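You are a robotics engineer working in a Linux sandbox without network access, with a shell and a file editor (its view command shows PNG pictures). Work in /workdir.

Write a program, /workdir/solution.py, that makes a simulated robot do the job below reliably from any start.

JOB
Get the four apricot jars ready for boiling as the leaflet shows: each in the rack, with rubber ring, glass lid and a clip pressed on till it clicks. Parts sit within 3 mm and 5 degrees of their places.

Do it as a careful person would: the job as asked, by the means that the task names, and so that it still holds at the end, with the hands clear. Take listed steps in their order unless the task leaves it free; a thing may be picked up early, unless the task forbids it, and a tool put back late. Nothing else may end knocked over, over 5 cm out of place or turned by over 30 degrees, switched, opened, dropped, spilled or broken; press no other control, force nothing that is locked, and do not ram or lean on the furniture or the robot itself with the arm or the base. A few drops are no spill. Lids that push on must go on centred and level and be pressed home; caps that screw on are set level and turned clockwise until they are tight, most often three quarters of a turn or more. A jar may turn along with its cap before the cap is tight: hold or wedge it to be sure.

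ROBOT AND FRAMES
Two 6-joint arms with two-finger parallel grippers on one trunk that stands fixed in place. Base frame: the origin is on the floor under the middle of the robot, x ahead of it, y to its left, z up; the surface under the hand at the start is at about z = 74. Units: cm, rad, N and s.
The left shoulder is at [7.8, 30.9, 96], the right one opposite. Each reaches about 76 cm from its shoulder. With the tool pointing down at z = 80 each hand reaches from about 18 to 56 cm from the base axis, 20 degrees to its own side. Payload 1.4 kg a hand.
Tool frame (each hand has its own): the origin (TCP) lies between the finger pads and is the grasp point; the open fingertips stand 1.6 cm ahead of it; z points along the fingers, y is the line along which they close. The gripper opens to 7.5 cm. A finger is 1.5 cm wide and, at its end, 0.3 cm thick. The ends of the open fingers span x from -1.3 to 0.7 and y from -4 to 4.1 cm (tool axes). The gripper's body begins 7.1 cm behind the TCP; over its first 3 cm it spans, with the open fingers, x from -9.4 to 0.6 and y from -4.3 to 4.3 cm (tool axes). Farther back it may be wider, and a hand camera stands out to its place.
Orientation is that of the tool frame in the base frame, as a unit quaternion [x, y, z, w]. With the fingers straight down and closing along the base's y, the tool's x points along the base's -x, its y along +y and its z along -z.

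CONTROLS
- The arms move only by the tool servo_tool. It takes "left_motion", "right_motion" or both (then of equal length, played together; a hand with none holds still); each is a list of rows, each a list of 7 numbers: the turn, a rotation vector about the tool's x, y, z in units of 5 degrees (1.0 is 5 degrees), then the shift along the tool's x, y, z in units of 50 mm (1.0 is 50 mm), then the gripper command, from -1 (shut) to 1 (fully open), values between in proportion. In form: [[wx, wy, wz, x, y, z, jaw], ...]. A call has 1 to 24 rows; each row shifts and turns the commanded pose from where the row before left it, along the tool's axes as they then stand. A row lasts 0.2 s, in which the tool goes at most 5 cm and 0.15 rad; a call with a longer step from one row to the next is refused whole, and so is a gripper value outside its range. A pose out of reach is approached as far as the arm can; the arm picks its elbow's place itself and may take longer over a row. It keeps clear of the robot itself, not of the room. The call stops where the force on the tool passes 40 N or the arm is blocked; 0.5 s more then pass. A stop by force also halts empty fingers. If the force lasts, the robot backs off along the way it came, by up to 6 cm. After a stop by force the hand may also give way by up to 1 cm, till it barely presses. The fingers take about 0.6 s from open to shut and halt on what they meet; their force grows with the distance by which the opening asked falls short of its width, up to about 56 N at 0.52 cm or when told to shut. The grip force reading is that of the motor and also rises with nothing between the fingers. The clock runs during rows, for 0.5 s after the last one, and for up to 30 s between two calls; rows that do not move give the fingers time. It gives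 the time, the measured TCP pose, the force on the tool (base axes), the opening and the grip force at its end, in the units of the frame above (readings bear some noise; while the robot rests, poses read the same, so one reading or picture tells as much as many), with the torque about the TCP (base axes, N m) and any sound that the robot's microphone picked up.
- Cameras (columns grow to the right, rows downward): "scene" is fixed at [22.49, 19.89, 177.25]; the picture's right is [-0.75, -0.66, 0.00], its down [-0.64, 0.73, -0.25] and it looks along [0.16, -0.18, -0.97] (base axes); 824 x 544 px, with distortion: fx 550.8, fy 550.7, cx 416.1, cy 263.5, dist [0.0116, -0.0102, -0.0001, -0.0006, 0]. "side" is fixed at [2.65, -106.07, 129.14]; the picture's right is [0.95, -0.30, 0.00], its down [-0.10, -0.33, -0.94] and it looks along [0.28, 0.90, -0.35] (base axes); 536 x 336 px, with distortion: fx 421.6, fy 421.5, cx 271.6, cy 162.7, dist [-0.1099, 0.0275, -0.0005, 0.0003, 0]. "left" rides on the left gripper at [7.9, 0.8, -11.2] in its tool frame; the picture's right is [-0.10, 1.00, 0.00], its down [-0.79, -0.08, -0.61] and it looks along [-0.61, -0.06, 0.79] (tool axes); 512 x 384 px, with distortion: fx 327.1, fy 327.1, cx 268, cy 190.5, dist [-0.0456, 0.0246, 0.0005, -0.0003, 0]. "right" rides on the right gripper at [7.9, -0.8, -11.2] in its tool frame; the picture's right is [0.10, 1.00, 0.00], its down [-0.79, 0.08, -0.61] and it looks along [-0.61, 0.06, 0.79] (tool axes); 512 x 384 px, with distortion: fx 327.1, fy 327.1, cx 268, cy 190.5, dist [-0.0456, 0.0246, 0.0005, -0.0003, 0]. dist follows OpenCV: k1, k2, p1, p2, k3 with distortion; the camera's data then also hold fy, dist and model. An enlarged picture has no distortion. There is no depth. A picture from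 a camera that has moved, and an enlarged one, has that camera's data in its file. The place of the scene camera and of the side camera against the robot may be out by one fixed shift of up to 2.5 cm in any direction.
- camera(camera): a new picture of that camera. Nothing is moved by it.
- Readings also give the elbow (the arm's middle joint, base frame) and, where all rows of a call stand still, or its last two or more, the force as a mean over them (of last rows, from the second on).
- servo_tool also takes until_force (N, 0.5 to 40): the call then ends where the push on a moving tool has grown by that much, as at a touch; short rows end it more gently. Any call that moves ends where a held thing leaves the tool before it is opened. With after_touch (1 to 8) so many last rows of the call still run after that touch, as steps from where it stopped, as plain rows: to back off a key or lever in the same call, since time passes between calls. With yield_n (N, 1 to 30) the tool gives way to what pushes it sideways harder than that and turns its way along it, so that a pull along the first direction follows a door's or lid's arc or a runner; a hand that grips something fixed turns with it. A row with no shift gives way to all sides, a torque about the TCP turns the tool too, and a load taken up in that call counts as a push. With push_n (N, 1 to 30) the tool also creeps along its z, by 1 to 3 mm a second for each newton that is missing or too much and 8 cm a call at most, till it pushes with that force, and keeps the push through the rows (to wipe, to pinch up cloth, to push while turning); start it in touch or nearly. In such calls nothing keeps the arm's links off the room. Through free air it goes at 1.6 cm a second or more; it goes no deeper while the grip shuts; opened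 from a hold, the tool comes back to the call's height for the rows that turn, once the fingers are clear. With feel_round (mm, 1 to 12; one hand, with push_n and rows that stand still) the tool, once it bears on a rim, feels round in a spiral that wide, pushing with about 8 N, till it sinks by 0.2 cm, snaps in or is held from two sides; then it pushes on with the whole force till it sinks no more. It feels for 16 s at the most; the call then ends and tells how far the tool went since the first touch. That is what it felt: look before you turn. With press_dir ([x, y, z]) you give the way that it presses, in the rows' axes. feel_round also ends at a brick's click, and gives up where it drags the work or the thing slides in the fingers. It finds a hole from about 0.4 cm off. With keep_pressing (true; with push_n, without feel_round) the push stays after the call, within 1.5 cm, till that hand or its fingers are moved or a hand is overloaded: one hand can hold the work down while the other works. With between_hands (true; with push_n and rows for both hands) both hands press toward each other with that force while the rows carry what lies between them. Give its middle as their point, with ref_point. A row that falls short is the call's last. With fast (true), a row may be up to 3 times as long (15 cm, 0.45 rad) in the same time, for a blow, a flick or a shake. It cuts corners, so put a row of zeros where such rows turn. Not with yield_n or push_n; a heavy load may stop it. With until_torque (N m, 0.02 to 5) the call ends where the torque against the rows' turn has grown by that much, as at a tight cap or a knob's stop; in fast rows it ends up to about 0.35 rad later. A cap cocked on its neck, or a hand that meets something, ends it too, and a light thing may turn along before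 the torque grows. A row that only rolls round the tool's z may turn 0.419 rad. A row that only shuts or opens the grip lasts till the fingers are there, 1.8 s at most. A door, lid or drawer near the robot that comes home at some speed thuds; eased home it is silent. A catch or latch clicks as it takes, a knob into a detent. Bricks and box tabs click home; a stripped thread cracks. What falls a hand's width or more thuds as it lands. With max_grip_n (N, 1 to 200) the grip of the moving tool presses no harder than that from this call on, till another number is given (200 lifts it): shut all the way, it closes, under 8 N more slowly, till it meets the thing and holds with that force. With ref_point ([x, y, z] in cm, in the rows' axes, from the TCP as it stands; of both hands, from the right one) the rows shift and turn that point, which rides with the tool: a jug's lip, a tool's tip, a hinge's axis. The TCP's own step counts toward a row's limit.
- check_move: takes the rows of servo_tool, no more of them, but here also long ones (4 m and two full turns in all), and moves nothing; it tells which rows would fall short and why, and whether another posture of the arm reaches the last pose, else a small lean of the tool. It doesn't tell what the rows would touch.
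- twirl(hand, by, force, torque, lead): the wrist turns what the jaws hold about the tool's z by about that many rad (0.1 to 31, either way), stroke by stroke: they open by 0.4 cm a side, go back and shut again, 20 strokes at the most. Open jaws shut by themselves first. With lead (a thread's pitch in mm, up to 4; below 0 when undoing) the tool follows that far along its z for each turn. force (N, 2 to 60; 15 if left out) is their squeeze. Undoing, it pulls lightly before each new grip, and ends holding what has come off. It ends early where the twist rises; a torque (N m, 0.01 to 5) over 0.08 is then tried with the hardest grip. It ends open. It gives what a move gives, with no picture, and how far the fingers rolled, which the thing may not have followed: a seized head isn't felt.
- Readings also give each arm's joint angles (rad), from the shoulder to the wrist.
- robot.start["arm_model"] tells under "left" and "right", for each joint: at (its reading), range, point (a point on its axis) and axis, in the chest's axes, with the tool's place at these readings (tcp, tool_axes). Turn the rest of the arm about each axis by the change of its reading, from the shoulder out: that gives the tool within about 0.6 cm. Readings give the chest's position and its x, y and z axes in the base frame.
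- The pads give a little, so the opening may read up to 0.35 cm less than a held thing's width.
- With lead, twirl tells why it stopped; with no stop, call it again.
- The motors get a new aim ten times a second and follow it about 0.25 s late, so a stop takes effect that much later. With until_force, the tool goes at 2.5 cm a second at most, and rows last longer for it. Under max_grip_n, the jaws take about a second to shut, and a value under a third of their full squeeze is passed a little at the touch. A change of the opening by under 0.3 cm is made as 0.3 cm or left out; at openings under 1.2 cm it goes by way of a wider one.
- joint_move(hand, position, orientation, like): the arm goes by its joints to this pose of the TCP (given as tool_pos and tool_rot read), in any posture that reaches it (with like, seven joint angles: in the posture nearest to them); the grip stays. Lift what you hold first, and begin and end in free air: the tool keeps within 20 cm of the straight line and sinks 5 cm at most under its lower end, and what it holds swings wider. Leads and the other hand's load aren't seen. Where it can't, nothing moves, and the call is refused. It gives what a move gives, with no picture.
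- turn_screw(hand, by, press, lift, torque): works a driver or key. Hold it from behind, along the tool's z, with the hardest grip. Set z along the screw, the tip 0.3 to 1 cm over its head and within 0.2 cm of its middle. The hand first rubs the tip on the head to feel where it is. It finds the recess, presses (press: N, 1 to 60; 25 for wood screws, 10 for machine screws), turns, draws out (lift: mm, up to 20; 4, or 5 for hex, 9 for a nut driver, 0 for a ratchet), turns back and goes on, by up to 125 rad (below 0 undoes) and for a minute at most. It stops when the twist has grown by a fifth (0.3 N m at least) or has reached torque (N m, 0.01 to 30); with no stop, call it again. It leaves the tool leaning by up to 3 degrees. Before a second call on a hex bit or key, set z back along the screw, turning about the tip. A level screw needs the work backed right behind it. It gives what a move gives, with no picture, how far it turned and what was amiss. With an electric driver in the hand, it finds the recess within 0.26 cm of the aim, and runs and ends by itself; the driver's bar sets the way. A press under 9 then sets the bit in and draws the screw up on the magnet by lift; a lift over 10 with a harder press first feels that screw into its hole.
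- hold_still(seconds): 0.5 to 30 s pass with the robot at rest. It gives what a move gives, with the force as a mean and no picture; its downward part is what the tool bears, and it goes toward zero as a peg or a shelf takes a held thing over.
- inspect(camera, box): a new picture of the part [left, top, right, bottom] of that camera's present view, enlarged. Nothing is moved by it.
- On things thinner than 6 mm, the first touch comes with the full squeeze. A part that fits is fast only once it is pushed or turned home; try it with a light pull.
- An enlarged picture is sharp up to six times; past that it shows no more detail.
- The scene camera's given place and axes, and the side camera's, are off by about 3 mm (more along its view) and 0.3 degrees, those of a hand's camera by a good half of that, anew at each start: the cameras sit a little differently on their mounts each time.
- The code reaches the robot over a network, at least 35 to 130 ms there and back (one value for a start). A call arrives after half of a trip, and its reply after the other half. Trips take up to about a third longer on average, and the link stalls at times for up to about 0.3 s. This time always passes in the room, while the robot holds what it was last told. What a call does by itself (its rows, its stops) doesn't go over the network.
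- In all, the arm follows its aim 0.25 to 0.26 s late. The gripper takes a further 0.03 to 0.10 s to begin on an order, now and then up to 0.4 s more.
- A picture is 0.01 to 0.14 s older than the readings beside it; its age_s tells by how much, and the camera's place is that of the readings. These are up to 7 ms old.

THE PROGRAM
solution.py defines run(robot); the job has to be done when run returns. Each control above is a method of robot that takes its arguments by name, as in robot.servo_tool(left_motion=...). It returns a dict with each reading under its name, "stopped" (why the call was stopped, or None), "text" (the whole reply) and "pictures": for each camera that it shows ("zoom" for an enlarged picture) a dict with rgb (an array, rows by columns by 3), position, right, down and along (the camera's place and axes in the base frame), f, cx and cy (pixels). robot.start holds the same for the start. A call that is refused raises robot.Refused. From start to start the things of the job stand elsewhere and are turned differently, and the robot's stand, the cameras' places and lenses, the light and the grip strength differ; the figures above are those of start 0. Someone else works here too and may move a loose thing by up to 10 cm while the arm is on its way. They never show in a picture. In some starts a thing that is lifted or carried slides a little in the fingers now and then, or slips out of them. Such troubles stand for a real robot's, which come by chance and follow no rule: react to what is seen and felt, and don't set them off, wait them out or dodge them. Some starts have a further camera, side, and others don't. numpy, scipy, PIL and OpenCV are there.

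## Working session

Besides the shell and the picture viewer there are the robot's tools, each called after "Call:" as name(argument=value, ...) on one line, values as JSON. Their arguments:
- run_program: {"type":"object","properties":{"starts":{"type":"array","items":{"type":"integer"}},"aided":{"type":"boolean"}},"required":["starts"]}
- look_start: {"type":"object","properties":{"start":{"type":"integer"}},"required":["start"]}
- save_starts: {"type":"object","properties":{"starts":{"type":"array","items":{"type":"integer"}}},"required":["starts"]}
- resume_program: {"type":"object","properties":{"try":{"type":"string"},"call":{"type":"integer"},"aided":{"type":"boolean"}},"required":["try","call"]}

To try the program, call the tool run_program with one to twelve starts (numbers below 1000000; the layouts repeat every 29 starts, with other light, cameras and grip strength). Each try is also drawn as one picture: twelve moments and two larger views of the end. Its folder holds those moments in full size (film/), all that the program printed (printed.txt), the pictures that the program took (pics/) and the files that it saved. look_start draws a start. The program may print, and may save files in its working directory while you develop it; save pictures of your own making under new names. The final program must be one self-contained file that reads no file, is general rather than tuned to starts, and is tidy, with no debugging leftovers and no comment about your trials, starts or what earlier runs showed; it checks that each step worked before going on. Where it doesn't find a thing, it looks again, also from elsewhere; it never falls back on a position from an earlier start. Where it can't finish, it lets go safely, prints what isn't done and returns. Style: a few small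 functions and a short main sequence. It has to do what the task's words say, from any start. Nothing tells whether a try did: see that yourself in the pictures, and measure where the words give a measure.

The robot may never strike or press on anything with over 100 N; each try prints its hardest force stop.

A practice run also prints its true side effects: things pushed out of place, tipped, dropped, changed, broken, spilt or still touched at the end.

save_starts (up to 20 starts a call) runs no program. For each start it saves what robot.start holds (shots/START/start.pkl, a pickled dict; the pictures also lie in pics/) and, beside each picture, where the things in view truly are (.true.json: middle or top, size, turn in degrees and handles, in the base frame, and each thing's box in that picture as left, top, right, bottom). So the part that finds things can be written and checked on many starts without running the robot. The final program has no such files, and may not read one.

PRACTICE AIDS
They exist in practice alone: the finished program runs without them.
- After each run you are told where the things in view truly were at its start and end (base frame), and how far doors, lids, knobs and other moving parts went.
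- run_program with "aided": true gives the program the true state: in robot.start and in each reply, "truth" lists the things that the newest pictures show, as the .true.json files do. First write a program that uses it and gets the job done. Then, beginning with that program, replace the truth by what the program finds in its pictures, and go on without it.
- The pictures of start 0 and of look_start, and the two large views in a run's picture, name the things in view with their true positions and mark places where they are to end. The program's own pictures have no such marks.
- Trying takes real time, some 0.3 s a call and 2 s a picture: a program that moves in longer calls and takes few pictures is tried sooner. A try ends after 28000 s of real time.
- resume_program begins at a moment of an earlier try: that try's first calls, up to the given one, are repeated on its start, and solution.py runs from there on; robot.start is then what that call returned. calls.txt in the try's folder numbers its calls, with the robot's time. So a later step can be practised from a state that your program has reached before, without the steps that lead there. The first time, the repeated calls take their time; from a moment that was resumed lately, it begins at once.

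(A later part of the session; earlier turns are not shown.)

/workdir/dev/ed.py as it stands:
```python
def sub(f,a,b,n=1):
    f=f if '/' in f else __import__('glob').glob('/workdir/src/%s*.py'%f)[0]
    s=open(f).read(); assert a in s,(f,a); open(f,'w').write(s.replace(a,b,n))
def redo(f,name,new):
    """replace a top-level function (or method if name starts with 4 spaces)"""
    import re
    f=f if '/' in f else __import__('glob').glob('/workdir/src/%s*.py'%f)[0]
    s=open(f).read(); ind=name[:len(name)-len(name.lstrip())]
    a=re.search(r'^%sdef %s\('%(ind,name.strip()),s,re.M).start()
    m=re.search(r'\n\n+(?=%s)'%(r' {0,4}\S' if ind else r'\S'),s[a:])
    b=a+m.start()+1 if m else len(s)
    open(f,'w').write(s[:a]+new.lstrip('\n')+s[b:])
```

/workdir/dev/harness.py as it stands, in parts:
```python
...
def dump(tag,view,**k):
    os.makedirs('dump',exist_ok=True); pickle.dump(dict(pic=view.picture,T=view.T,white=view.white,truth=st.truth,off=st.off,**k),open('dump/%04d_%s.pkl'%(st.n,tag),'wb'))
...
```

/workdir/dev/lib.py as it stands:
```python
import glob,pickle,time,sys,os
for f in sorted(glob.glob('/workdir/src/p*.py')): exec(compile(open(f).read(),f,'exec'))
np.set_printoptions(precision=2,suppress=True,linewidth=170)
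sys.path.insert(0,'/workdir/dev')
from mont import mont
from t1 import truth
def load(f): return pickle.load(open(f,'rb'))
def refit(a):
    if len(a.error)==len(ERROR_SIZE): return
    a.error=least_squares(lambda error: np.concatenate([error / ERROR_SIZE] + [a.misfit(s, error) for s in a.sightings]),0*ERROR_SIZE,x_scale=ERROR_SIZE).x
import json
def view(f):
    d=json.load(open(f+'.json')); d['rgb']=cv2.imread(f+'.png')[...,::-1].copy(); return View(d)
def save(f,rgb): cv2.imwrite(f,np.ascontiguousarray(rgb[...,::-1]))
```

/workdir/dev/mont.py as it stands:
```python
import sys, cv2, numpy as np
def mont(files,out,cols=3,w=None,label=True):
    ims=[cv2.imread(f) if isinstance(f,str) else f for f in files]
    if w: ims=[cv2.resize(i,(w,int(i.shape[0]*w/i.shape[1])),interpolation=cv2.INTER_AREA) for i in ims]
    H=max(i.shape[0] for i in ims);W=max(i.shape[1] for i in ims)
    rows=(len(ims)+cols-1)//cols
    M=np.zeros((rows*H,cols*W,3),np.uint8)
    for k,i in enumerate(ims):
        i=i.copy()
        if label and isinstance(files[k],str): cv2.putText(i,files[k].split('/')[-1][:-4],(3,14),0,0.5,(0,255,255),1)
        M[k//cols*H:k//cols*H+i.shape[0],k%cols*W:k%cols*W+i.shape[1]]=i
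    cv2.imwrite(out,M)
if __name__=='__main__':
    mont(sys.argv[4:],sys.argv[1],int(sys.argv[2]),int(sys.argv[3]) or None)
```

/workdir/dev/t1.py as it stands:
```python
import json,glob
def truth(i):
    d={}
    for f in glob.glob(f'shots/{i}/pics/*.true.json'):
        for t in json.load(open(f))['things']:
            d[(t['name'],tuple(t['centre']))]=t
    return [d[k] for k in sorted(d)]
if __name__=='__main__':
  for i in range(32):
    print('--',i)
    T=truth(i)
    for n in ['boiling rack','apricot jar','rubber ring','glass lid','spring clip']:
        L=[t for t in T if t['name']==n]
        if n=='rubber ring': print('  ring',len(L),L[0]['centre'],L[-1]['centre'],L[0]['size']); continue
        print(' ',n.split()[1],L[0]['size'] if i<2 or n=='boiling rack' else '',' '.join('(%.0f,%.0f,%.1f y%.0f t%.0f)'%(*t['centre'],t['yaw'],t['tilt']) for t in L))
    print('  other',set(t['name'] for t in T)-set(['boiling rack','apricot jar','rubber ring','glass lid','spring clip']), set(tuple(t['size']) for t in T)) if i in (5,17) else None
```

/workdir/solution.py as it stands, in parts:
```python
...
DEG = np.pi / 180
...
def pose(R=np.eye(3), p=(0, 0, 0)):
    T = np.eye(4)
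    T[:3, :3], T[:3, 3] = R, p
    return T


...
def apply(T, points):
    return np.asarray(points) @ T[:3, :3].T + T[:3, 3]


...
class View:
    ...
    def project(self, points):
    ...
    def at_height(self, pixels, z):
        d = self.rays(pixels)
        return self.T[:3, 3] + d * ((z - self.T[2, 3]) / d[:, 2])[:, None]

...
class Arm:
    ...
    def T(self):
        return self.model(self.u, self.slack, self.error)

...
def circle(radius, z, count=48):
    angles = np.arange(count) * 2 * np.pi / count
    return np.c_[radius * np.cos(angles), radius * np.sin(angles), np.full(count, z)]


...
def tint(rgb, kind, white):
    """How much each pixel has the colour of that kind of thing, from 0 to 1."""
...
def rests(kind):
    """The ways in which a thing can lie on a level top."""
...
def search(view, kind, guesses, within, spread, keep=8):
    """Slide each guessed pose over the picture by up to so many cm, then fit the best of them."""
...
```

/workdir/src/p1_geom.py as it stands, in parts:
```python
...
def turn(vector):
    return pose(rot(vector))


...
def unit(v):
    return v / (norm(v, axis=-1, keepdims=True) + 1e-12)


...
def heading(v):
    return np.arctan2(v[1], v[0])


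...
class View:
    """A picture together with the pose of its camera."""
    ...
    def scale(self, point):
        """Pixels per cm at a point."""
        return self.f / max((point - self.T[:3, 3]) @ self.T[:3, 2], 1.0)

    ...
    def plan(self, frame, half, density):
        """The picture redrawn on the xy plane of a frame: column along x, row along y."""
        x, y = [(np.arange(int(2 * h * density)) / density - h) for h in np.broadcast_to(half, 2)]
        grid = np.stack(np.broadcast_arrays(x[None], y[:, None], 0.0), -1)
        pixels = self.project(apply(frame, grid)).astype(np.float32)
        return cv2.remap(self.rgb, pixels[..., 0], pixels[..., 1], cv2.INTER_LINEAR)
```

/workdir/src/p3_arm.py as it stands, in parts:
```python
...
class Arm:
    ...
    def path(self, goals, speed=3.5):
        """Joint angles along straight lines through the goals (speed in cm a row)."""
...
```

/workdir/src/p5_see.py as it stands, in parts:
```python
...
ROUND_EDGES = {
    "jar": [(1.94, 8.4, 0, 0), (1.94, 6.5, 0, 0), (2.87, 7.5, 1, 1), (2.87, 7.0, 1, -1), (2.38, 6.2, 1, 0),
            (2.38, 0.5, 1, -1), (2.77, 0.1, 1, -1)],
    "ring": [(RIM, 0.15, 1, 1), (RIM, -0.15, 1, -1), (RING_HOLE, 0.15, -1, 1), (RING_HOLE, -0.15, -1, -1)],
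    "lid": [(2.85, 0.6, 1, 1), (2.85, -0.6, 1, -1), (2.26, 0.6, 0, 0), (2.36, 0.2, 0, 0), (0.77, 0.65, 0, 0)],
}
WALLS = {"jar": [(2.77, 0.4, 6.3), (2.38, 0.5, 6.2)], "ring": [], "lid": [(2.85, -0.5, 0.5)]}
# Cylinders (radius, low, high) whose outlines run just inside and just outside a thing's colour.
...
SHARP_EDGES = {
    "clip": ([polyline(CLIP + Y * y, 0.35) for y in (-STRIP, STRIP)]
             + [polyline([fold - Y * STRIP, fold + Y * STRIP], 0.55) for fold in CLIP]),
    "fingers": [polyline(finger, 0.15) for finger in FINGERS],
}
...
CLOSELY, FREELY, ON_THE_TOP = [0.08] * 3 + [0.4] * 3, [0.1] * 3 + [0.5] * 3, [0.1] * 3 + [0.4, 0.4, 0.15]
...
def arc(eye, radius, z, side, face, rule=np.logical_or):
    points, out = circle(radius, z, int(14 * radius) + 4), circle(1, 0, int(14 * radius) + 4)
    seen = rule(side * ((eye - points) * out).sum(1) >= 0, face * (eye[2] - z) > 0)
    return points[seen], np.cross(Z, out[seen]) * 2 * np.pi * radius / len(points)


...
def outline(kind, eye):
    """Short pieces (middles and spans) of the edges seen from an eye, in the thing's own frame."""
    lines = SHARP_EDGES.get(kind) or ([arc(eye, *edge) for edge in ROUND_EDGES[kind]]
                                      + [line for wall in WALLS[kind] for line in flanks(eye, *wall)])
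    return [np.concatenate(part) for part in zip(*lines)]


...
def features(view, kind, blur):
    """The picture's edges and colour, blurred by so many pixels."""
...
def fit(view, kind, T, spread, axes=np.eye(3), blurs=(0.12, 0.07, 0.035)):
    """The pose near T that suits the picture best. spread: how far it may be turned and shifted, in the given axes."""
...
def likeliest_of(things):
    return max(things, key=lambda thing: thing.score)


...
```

```bash
cd /workdir; R=runs/059_start1003; ls $R/pics | grep png | sed 's/.png//' | sort -n | awk -F_ '{printf "%s%s ",$1,substr($2,1,1)}' | fold -w 200 | cut -c1-200; cat $R/pics/997_zoom.json | tr -d ' \n' | cut -c1-500; echo; awk '$2>1050 && $2<1500 && $4!="servo_tool"{printf "%s:%d%s ",$1,$2,substr($4,1,1)}' $R/calls.txt | cut -c1-1200
```

```text
000l 000r 000s 000s 008s 009z 010s 011z 012z 013z 014z 015z 016z 017z 018z 019z 020z 021z 022z 024z 025z 026z 027z 030z 034z 037z 039z 043z 046z 049z 053z 057z 060z 062z 065z 069z 071z 074z 077z 084z 
097z 100z 102z 115z 118z 129z 131z 133z 147z 151z 159z 161z 163z 176z 179z 191z 192z 195z 204s 205z 206z 207z 208z 209z 210z 211z 212z 213z 214z 215z 216z 217z 218z 224z 236z 237z 245z 249z 261z 273z 
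274z 286z 289z 303z 314z 315z 326z 329z 345z 348z 364z 375z 376z 386z 389z 403z 406z 421z 430z 431z 442z 445z 450z 456z 457z 465z 468z 473z 485z 486z 499z 504z 510z 525s 526z 527z 528z 529z 530z 531z 
532z 537z 540z 550z 551z 558z 561z 565z 574z 575z 586z 589z 596z 603z 606z 611z 614z 627z 628z 635z 636z 658z 666z 676z 679z 684z 687z 701z 702z 706z 707z 734z 738z 749z 761z 768z 774z 777z 782z 785z 
797z 798z 802z 803z 824z 828z 839z 850z 856z 864z 867z 872z 877z 889z 890z 894z 895z 916z 917z 941z 942z 962z 963z 981z 989s 990z 991z 992z 997z 1001z 1011z 1012z 1019z 1020z 1042z 1043z 1062z 1063z 1
080z 1081z 1084z 1093s 1094z 1095z 1096z 1101z 1116z 1119z 1122z 1134z 1135z 1141z 1144z 1148z 1156z 1157z 1160z 1162z 1182z 1183z 1204z 1205z 1225z 1226z 1244z 1252s 1253z 1254z 1255z 1260z 1265z 127
4z 1275z 1278z 1279z 1297z 1298z 1301z 1309s 1310z 1311z 1312z 1317z 1322z 1334z 1335z 1345z 1355s 1356z 1357z 1358z 1359z 1364z 1369z 1380s 1381z 1382z 1383z 1384z 1390z 1394z 1398z 1404z 1405z 1415z
 1418z 1425z 1436z 1437z 1441z 1442z 1461z 1462z 1486z 1487z 1506z 1507z 1527z 1535s 1536z 1537z 1538z 1543z 1547z 1556z 1557z 1560z 1570s 1571z 1572z 1573z 1578z 1581z 1584z 1591z 1592z 1604z 1611z 1
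618z 1628z 1632z 1636z 1641z 1654z 1655z 1662z 1663z 1686z 1687z 1708z 1709z 1729z 1730z 1751z 1760s 1761z 1762z 1763z 1769z 1775z 1785z 1786z 1790z 1791z 1811z 1812z 1830z 1831z 1834z 1842s 1843z 184
4z 1845z 1850z 1854z 1867z 1868z 1875z 1883s 1884z 1885z 1886z 1887z 1891z 1896z 1904z 1905z 1914z 1917z 1923z 1931z 1932z 1936z 1937z 1949z 1950z 1972z 1973z 1985z 1986z 2005z 2006z 2029z 2030z 2050z
 2058s 2059z 2060z 2061z 2066z 2071z 2080z 2081z 2087z 2088z 2114z 2115z 2137z 2138z 2156z 2157z 2175z 2183s 2184z 2185z 2186z 2191z 2198z 2207z 2208z 2212z 2213z 2216z 2226s 2227z 2228z 2229z 2234z 2
247z 2250z 2253z 2263z 2264z 2273z 2280z 2284z 2297z 2305z 2310z 2319z 2322z 2326z 2333z 2346z 2347z 2351z 2352z 2377z 2378z 2399z 2400z 2420z 2421z 2441z 2449s 2450z 2451z 2452z 2457z 2461z 2471z 247
2z 2477z 2478z 2502z 2503z 2524z 2525z 2550z 2551z 2569z 2578s 2579z 2580z 2581z 2586z 2593z 2605z 2606z 2609z 2617s 2618z 2619z 2620z 2625z 2628z 2636z 2637z 2646z 
{"position":[26.15,18.25,85.17],"right":[0.5565,0.8294,0.0494],"down":[0.19,-0.185,0.9642],"along":[0.8089,-0.5272,-0.2604],"f":650.3,"cx":279.1,"cy":409.7,"age_s":0.024}

741:1053i 742:1053i 746:1057i 747:1057i 768:1095i 772:1099i 782:1114i 793:1131i 799:1137i 807:1146i 810:1153i 815:1166i 820:1171i 831:1191i 832:1192i 836:1195i 837:1195i 858:1229i 859:1230i 882:1266i 883:1266i 902:1299i 903:1299i 921:1331i 929:1353c 930:1353i 931:1353i 932:1354i 937:1368i 941:1372i 951:1385i 952:1385i 959:1392i 960:1392i 981:1426i 982:1426i 1001:1458i 1002:1458i 1019:1488i 1020:1488i 1023:1491i 
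```

```bash
cd /workdir; P=runs/059_start1003/pics; dev/py dev/mont.py tmp/m.jpg 4 440 $P/{575,586,589,890,895,917,942,963,991,1012,1020,1081}_zoom.png
```

```text
(no output)
```

View /workdir/tmp/m.jpg

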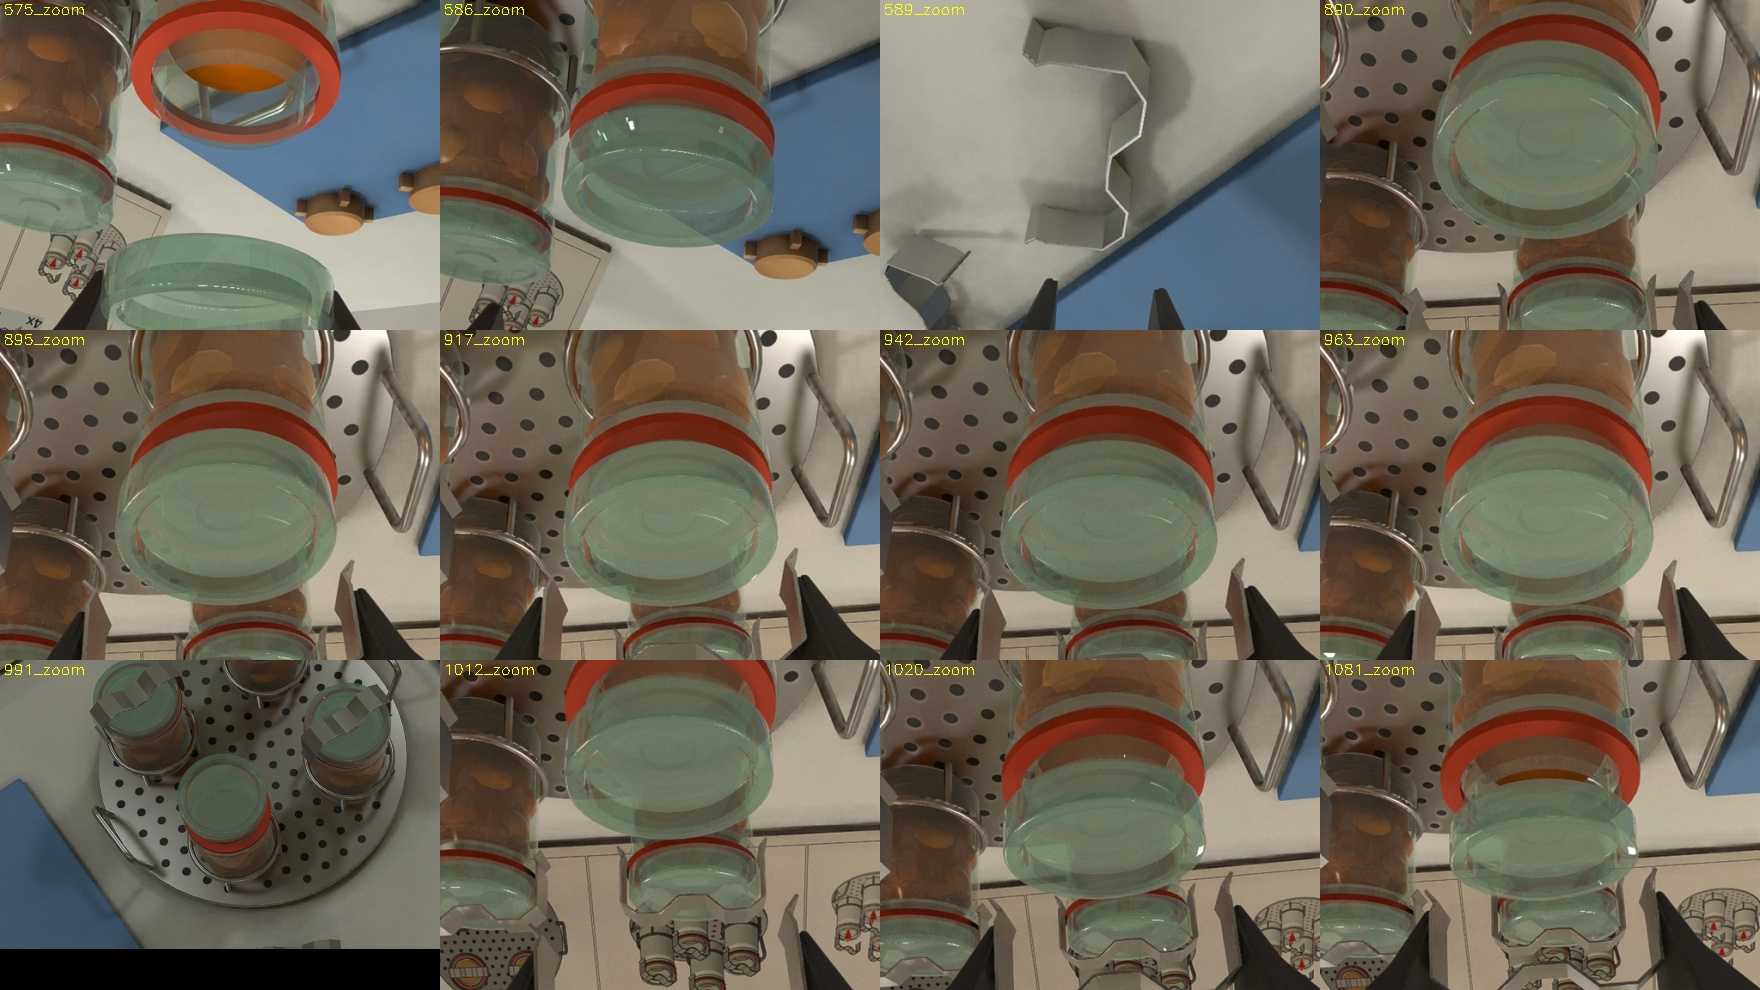

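```bash
cd /workdir; P=runs/059_start1003/pics; dev/py - <<'E'
from lib import *
for i in list(range(29))+list(range(200,260)):
    L=[(t['centre'],t['tilt']) for t in truth(i) if t['name'].endswith('lid') and t['tilt']>25]
    if L: print(i,L)
E
dev/py dev/mont.py tmp/m.jpg 4 440 $P/010_scene.png $P/{019,020,021,022,504,510}_zoom.png $P/525_scene.png $P/{527,528,561,565}_zoom.png
```

```text
(no output)
```

View /workdir/tmp/m.jpg

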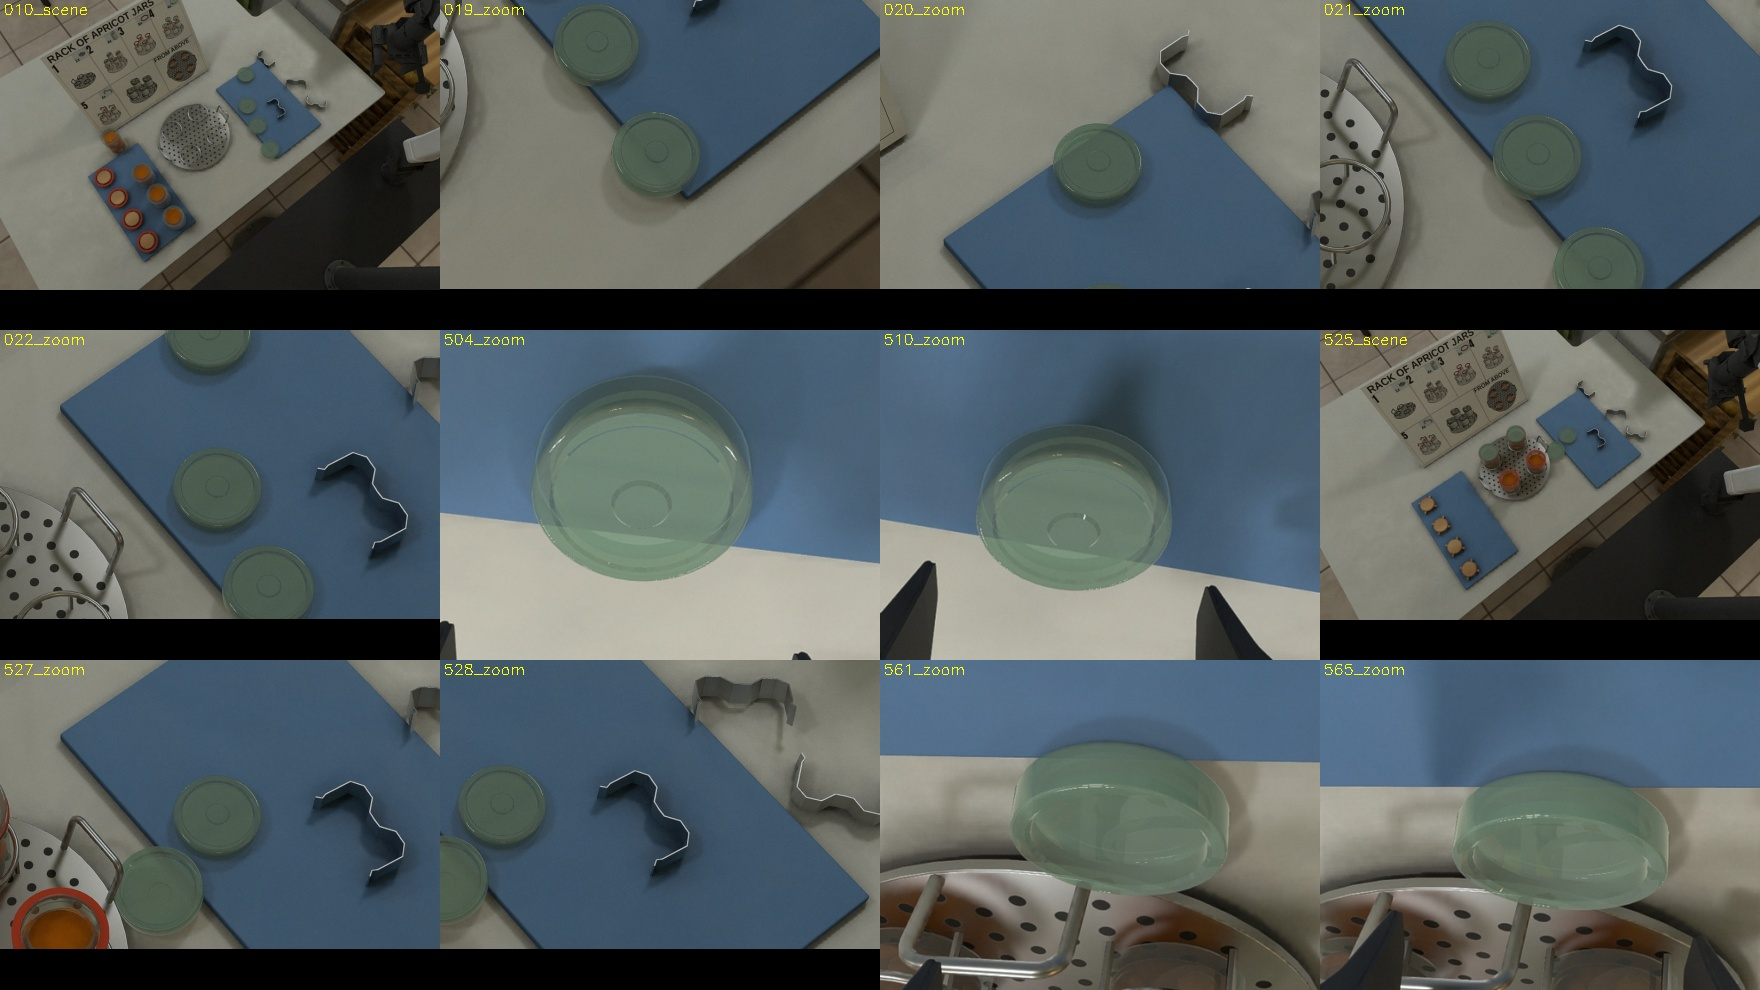

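```bash
cd /workdir; cp solution.py tmp/solution_059.py; P=runs/059_start1003/pics; cat > tmp/t7.py <<'E'
from lib import *
P='runs/059_start1003/pics/'
ims=[]
for n in (561,565,586,890,1020):
    v=view(P+'%d_zoom'%n); h,w=v.rgb.shape[:2]; g=tint(v.rgb,'lid',np.array([0.03,0.03,-0.06])); v.white=np.array([0.03,0.03,-0.06])
    px={561:(0.55,0.48),565:(0.55,0.54),586:(0.52,0.5),890:(0.48,0.4),1020:(0.5,0.5)}[n]
    p=v.at_height(np.array(px)*[w,h],75.2 if n<570 else 83.9)[0]
    th=search(v,'lid',[pose(R,p) for R in rests('lid')],2.5,[0.15]*3+[0.6]*3)
    im=np.ascontiguousarray(v.rgb); E=np.uint8(np.clip(norm(v.cache['edges'],axis=2)*255,0,255)); E=np.dstack([E]*3).copy()
    for r,z,c in ((2.85,0.6,(0,255,0)),(2.36,0.6,(255,0,0)),(2.36,-0.2,(255,255,0)),(0.77,-0.65,(0,128,255))):
        for q in v.project(apply(th.T,circle(r,z,40))): cv2.circle(E,tuple(int(x*8) for x in q),10,c,-1,cv2.LINE_AA,3)
    print(n,th.score,th.tilt/DEG,th.T[:3,3]); ims.append(np.vstack([im,E]))
ims=[cv2.resize(i,(380,int(380*i.shape[0]/i.shape[1]))) for i in ims]; H=max(i.shape[0] for i in ims)
save('tmp/m.jpg',np.hstack([np.pad(i,((0,H-i.shape[0]),(0,0),(0,0))) for i in ims]))
E
dev/py tmp/t7.py; ls runs/05[0-5]*/dump/*_lid.pkl | sed 's/.*[0-9]_//' | sort | uniq -c
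```

```text
561 0.4048267668007751 10.282897565641598 [48.88 -8.36 75.7 ]
565 0.3887436127633947 9.872970683149163 [48.59 -7.99 75.6 ]
586 0.3321693243833801 14.038126369837034 [48.91 11.5  84.47]
890 0.40394858498511943 2.783176165828791 [46.66  9.07 83.66]
1020 0.30969251510355245 2.546063942968325 [47.74  9.29 83.55]
     88 approach_lid.pkl
     63 install_lid.pkl
     75 load_lid.pkl
     67 pick_lid.pkl
    171 true_seat_lid.pkl
```

View /workdir/tmp/m.jpg

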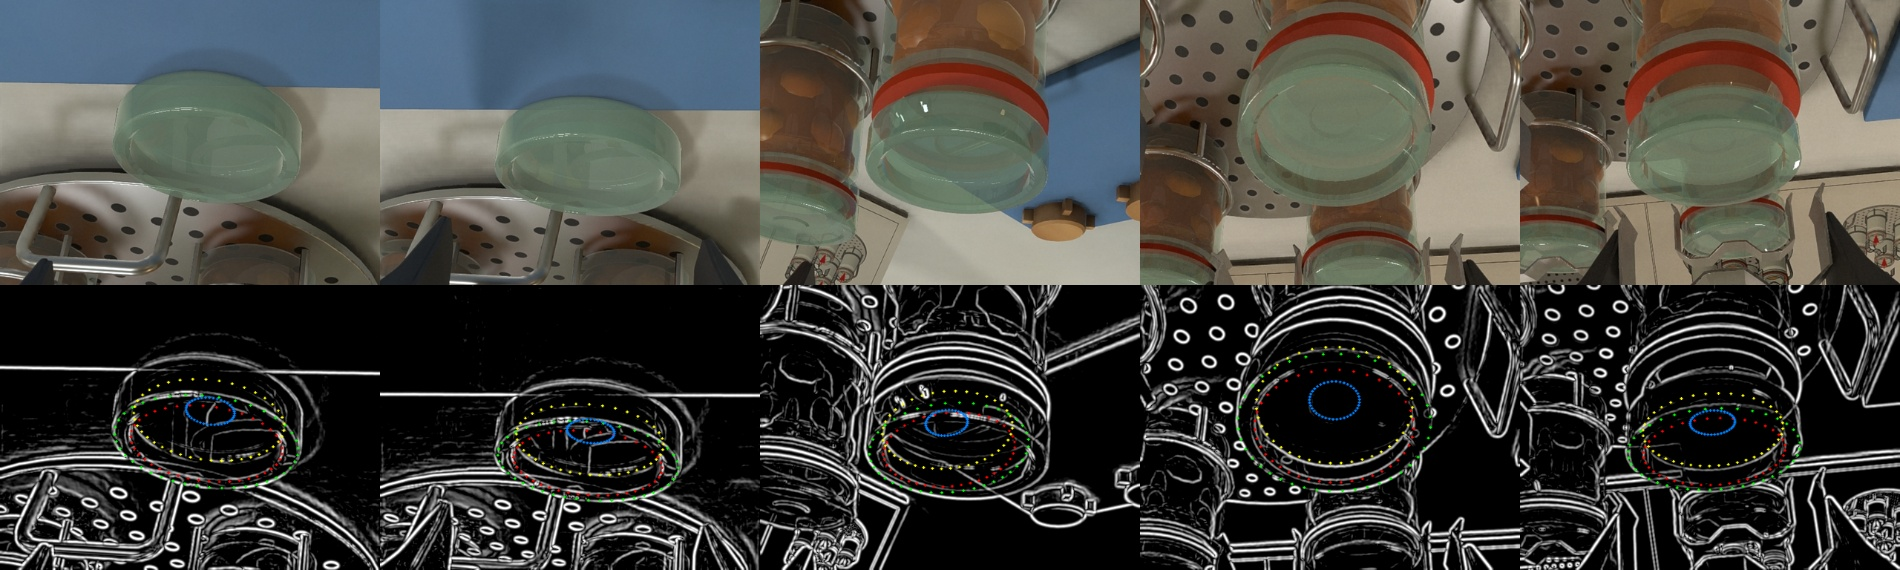

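```bash
cd /workdir; cat > tmp/e.py <<'E'
from ed import *
sub('p5','''(0.77, 0.65, 0, 0)],
}''','''(0.77, 0.65, 0, 0)],
}
LID_UNDERSIDE = ROUND_EDGES["lid"][:2] + [(2.36, -0.6, 0, 0), (2.36, 0.2, 0, 0)]''')
sub('p5','''    lines = SHARP_EDGES.get(kind) or ([arc(eye, *edge) for edge in ROUND_EDGES[kind]]
''','''    rounds = LID_UNDERSIDE if kind == "lid" and eye[2] < 0 else ROUND_EDGES.get(kind)
    lines = SHARP_EDGES.get(kind) or ([arc(eye, *edge) for edge in rounds]
''')
E
dev/py tmp/e.py; cat > tmp/t8.py <<'E'
from lib import *
FL=turn(X*np.pi)
def ringresp(v,T,r,z,blur=0.035):
    pts,sp=arc(apply(inv(T),v.T[:3,3]),r,z,0,0); a,b=[v.project(apply(T,p)) for p in (pts,pts+sp)]; d=(b-a)@[1,1j]; w=np.exp(2j*np.angle(d))
    F=cv2.remap(features(v,'lid',blur*v.scale(T[:3,3])),np.float32(a)[None],None,cv2.INTER_LINEAR)[0]
    return (F[:,0]*w.real+F[:,1]*w.imag).mean()
def both(v,T):
    up=fit(v,'lid',T,CLOSELY,blurs=(0.07,0.035)); dn=fit(v,'lid',T@FL,CLOSELY,blurs=(0.07,0.035))
    eye=unit(apply(inv(T),v.T[:3,3]))
    return up.score,dn.score,ringresp(v,up.T,0.77,0.65,0.06),ringresp(v,dn.T,2.36,-0.6),np.arccos(eye[2])/DEG
out={}
if sys.argv[1]=='up':
  for tag in ('approach','pick','install'):
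    rows=[]
    for f in sorted(glob.glob('runs/05[0-5]*/dump/*_%s_lid.pkl'%tag)):
        d=load(f); v=View(d['pic'],d['T'],d['white']); r=both(v,d['found'])
        if r[0]>0.22: rows.append(r+(f,))
    out[tag]=rows
else:
    P='runs/059_start1003/pics/'; rows=[]
    for f in sorted(glob.glob(P+'*_zoom.json')):
        n=int(os.path.basename(f).split('_')[0])
        if n<561 or 587<n<890: continue
        v=view(f[:-5]); v.white=np.array([0.03,0.03,-0.06]); h,w=v.rgb.shape[:2]
        if v.T[2,3]>130 or tint(v.rgb,'lid',v.white)[h//2-30:h//2+30,w//2-30:w//2+30].mean()<0.5: continue
        c=[search(v,'lid',[pose(R,v.at_height(np.array([w/2,h/2]),z)[0]) for R in rests('lid')[:1]],2.5,[0.12]*3+[0.8]*3) for z in (75.3,83.9)]
        th=likeliest_of(c)
        if th.score>0.22: rows.append(both(v,th.T)+(n,))
    out['flip']=rows
pickle.dump(out,open('tmp/flip_%s.pkl'%sys.argv[1],'wb'))
for k,rows in out.items():
    A=np.array([r[:5] for r in rows]); A=np.c_[A,A[:,1]-A[:,0]]; print(k,len(A),'(up,down,centre,inner,angle,down-up)'); print(np.percentile(A,[0,3,10,50,90,97,100],axis=0))
E
dev/py tmp/t8.py up > tmp/o1.txt & dev/py tmp/t8.py dn; wait; cat tmp/o1.txt
```

```text
flip 96 (up,down,centre,inner,angle,down-up)
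[[ 0.23  0.17 -0.02 -0.02 32.27 -0.1 ]
 [ 0.24  0.19 -0.02 -0.02 33.99 -0.08]
 [ 0.3   0.25 -0.02 -0.   40.57 -0.08]
 [ 0.38  0.32 -0.    0.03 52.68 -0.06]
 [ 0.42  0.37  0.07  0.09 64.38 -0.04]
 [ 0.44  0.38  0.19  0.13 70.51 -0.02]
 [ 0.47  0.4   0.26  0.17 78.06  0.02]]
approach 88 (up,down,centre,inner,angle,down-up)
[[ 0.22  0.14 -0.07 -0.07  3.13 -0.16]
 [ 0.36  0.27  0.   -0.02 16.52 -0.14]
 [ 0.38  0.32  0.03  0.02 27.22 -0.11]
 [ 0.5   0.45  0.18  0.13 43.61 -0.07]
 [ 0.61  0.53  0.42  0.31 61.29 -0.02]
 [ 0.65  0.56  0.45  0.35 66.89 -0.01]
 [ 0.67  0.58  0.6   0.37 68.43  0.02]]
pick 67 (up,down,centre,inner,angle,down-up)
[[ 0.32  0.31 -0.01 -0.05  5.06 -0.13]
 [ 0.35  0.33  0.01 -0.04 15.38 -0.12]
 [ 0.41  0.36  0.05 -0.01 28.66 -0.11]
 [ 0.5   0.44  0.13  0.11 45.8  -0.06]
 [ 0.59  0.51  0.33  0.28 63.88 -0.  ]
 [ 0.62  0.54  0.43  0.31 66.16  0.01]
 [ 0.67  0.57  0.57  0.34 72.76  0.03]]
install 63 (up,down,centre,inner,angle,down-up)
[[ 0.27  0.22 -0.   -0.03 17.26 -0.2 ]
 [ 0.29  0.24  0.   -0.03 23.79 -0.17]
 [ 0.35  0.26  0.01  0.   30.14 -0.16]
 [ 0.44  0.31  0.08  0.1  46.76 -0.12]
 [ 0.52  0.37  0.22  0.19 63.14 -0.09]
 [ 0.53  0.41  0.25  0.23 65.77 -0.04]
 [ 0.62  0.47  0.29  0.26 72.   -0.01]]
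/workdir/src/p5_see.py:96: RuntimeWarning: divide by zero encountered in divide
  points, terms = np.r_[points, paint], np.r_[terms, np.tile(Z * weight / len(paint), (len(paint), 1))]
/workdir/src/p5_see.py:96: RuntimeWarning: invalid value encountered in divide
  points, terms = np.r_[points, paint], np.r_[terms, np.tile(Z * weight / len(paint), (len(paint), 1))]
```

```bash
cd /workdir; cat > tmp/t9.py <<'E'
from lib import *
sets={}
up=load('tmp/flip_up.pkl'); dn=load('tmp/flip_dn.pkl')['flip']
def pack(v,T):
    e=apply(inv(T),v.T[:3,3]); return v,T@turn(Z*heading(e))
S=[]
for tag in ('approach','pick','install'):
    for r in up[tag]:
        d=load(r[5]); S.append((tag,r[5],*pack(View(d['pic'],d['T'],d['white']),d['found'])))
P='runs/059_start1003/pics/'
for r in dn:
    v=view(P+'%d_zoom'%r[5]); v.white=np.array([0.03,0.03,-0.06]); h,w=v.rgb.shape[:2]
    th=likeliest_of([search(v,'lid',[pose(np.eye(3),v.at_height(np.array([w/2,h/2]),z)[0])],2.5,[0.12]*3+[0.8]*3) for z in (75.3,83.9)]); v.cache={}
    S.append(('flip',r[5],*pack(v,th.T)))
pickle.dump(S,open('tmp/lids.pkl','wb'))
def tile(v,T,n=110):
    ray=unit(T[:3,3]-v.T[:3,3]); a=T[:3,1]; b=np.cross(ray,a)
    im=v.plan(pose(np.c_[a,b,ray],T[:3,3]),3.4,n/6.8); return im[:n-1,:n-1]
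F=[s for s in S if s[0]=='flip']
ims=[cv2.putText(tile(s[2],s[3]).copy(),str(s[1]),(2,10),0,0.35,(255,255,0)) for s in F]; ims+=[0*ims[0]]*(-len(ims)%16)
save('tmp/m.jpg',np.vstack([np.hstack(ims[k:k+16]) for k in range(0,len(ims),16)]))
E
dev/py tmp/t9.py
```

```text
/workdir/src/p5_see.py:96: RuntimeWarning: divide by zero encountered in divide
  points, terms = np.r_[points, paint], np.r_[terms, np.tile(Z * weight / len(paint), (len(paint), 1))]
/workdir/src/p5_see.py:96: RuntimeWarning: invalid value encountered in divide
  points, terms = np.r_[points, paint], np.r_[terms, np.tile(Z * weight / len(paint), (len(paint), 1))]
```

View /workdir/tmp/m.jpg

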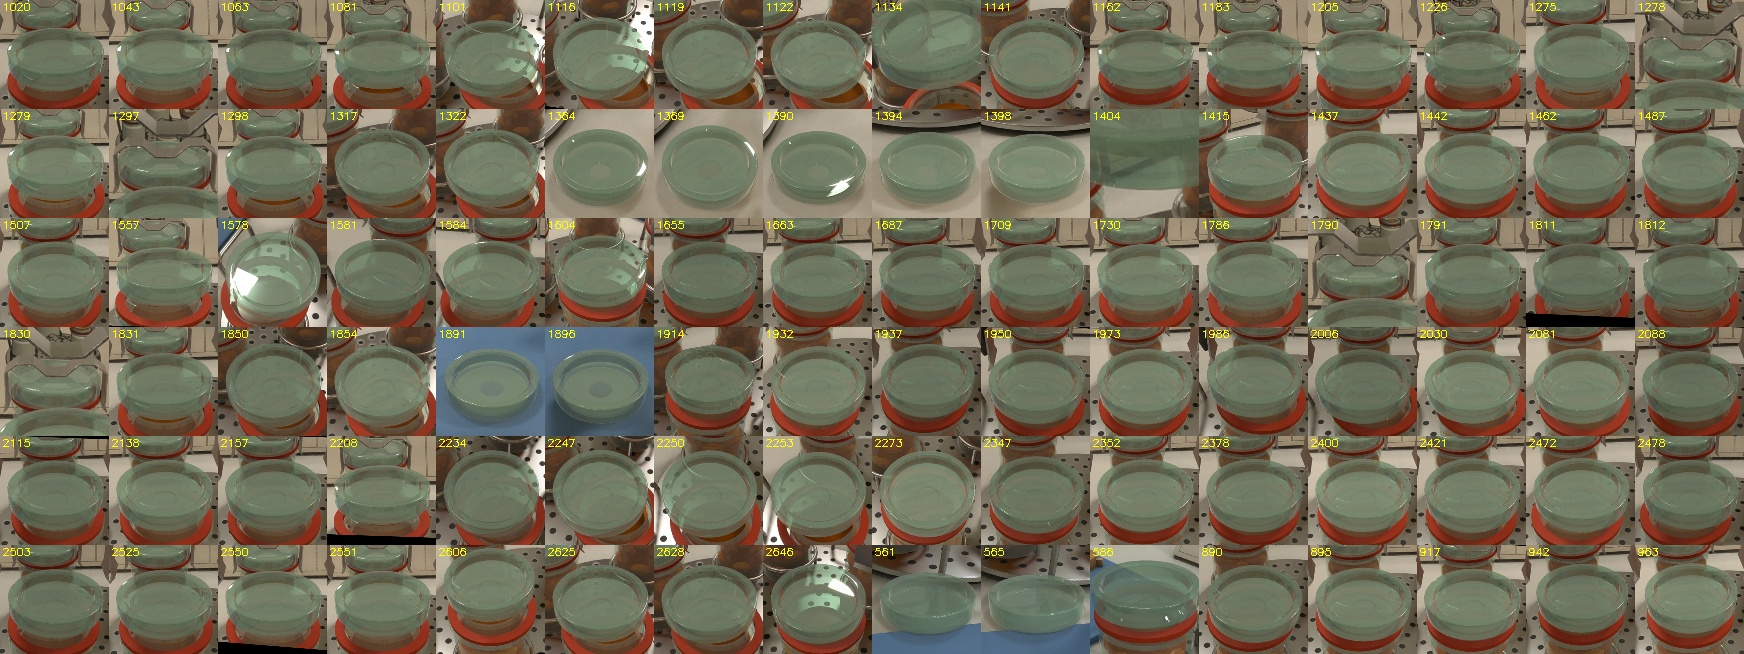

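```bash
cd /workdir && wc -l src/* solution.py && cat src/p*.py | diff - tmp/solution_059.py; ls runs | tail -12
```

```text
   138 src/p1_geom.py
   111 src/p2_rack.py
   304 src/p3_arm.py
   106 src/p4_room.py
   205 src/p5_see.py
   250 src/p6_survey.py
   310 src/p7_plan.py
   498 src/p8_skills.py
    46 src/p9_main.py
  1966 solution.py
  3934 total
671d670
< LID_UNDERSIDE = ROUND_EDGES["lid"][:2] + [(2.36, -0.6, 0, 0), (2.36, 0.2, 0, 0)]
735,736c734
<     rounds = LID_UNDERSIDE if kind == "lid" and eye[2] < 0 else ROUND_EDGES.get(kind)
<     lines = SHARP_EDGES.get(kind) or ([arc(eye, *edge) for edge in rounds]
---
>     lines = SHARP_EDGES.get(kind) or ([arc(eye, *edge) for edge in ROUND_EDGES[kind]]
054_start61
054_start97
055_start110
055_start111
055_start114
055_start119
055_start125
059_start1000
059_start1001
059_start1002
059_start1003
059_start1004
```

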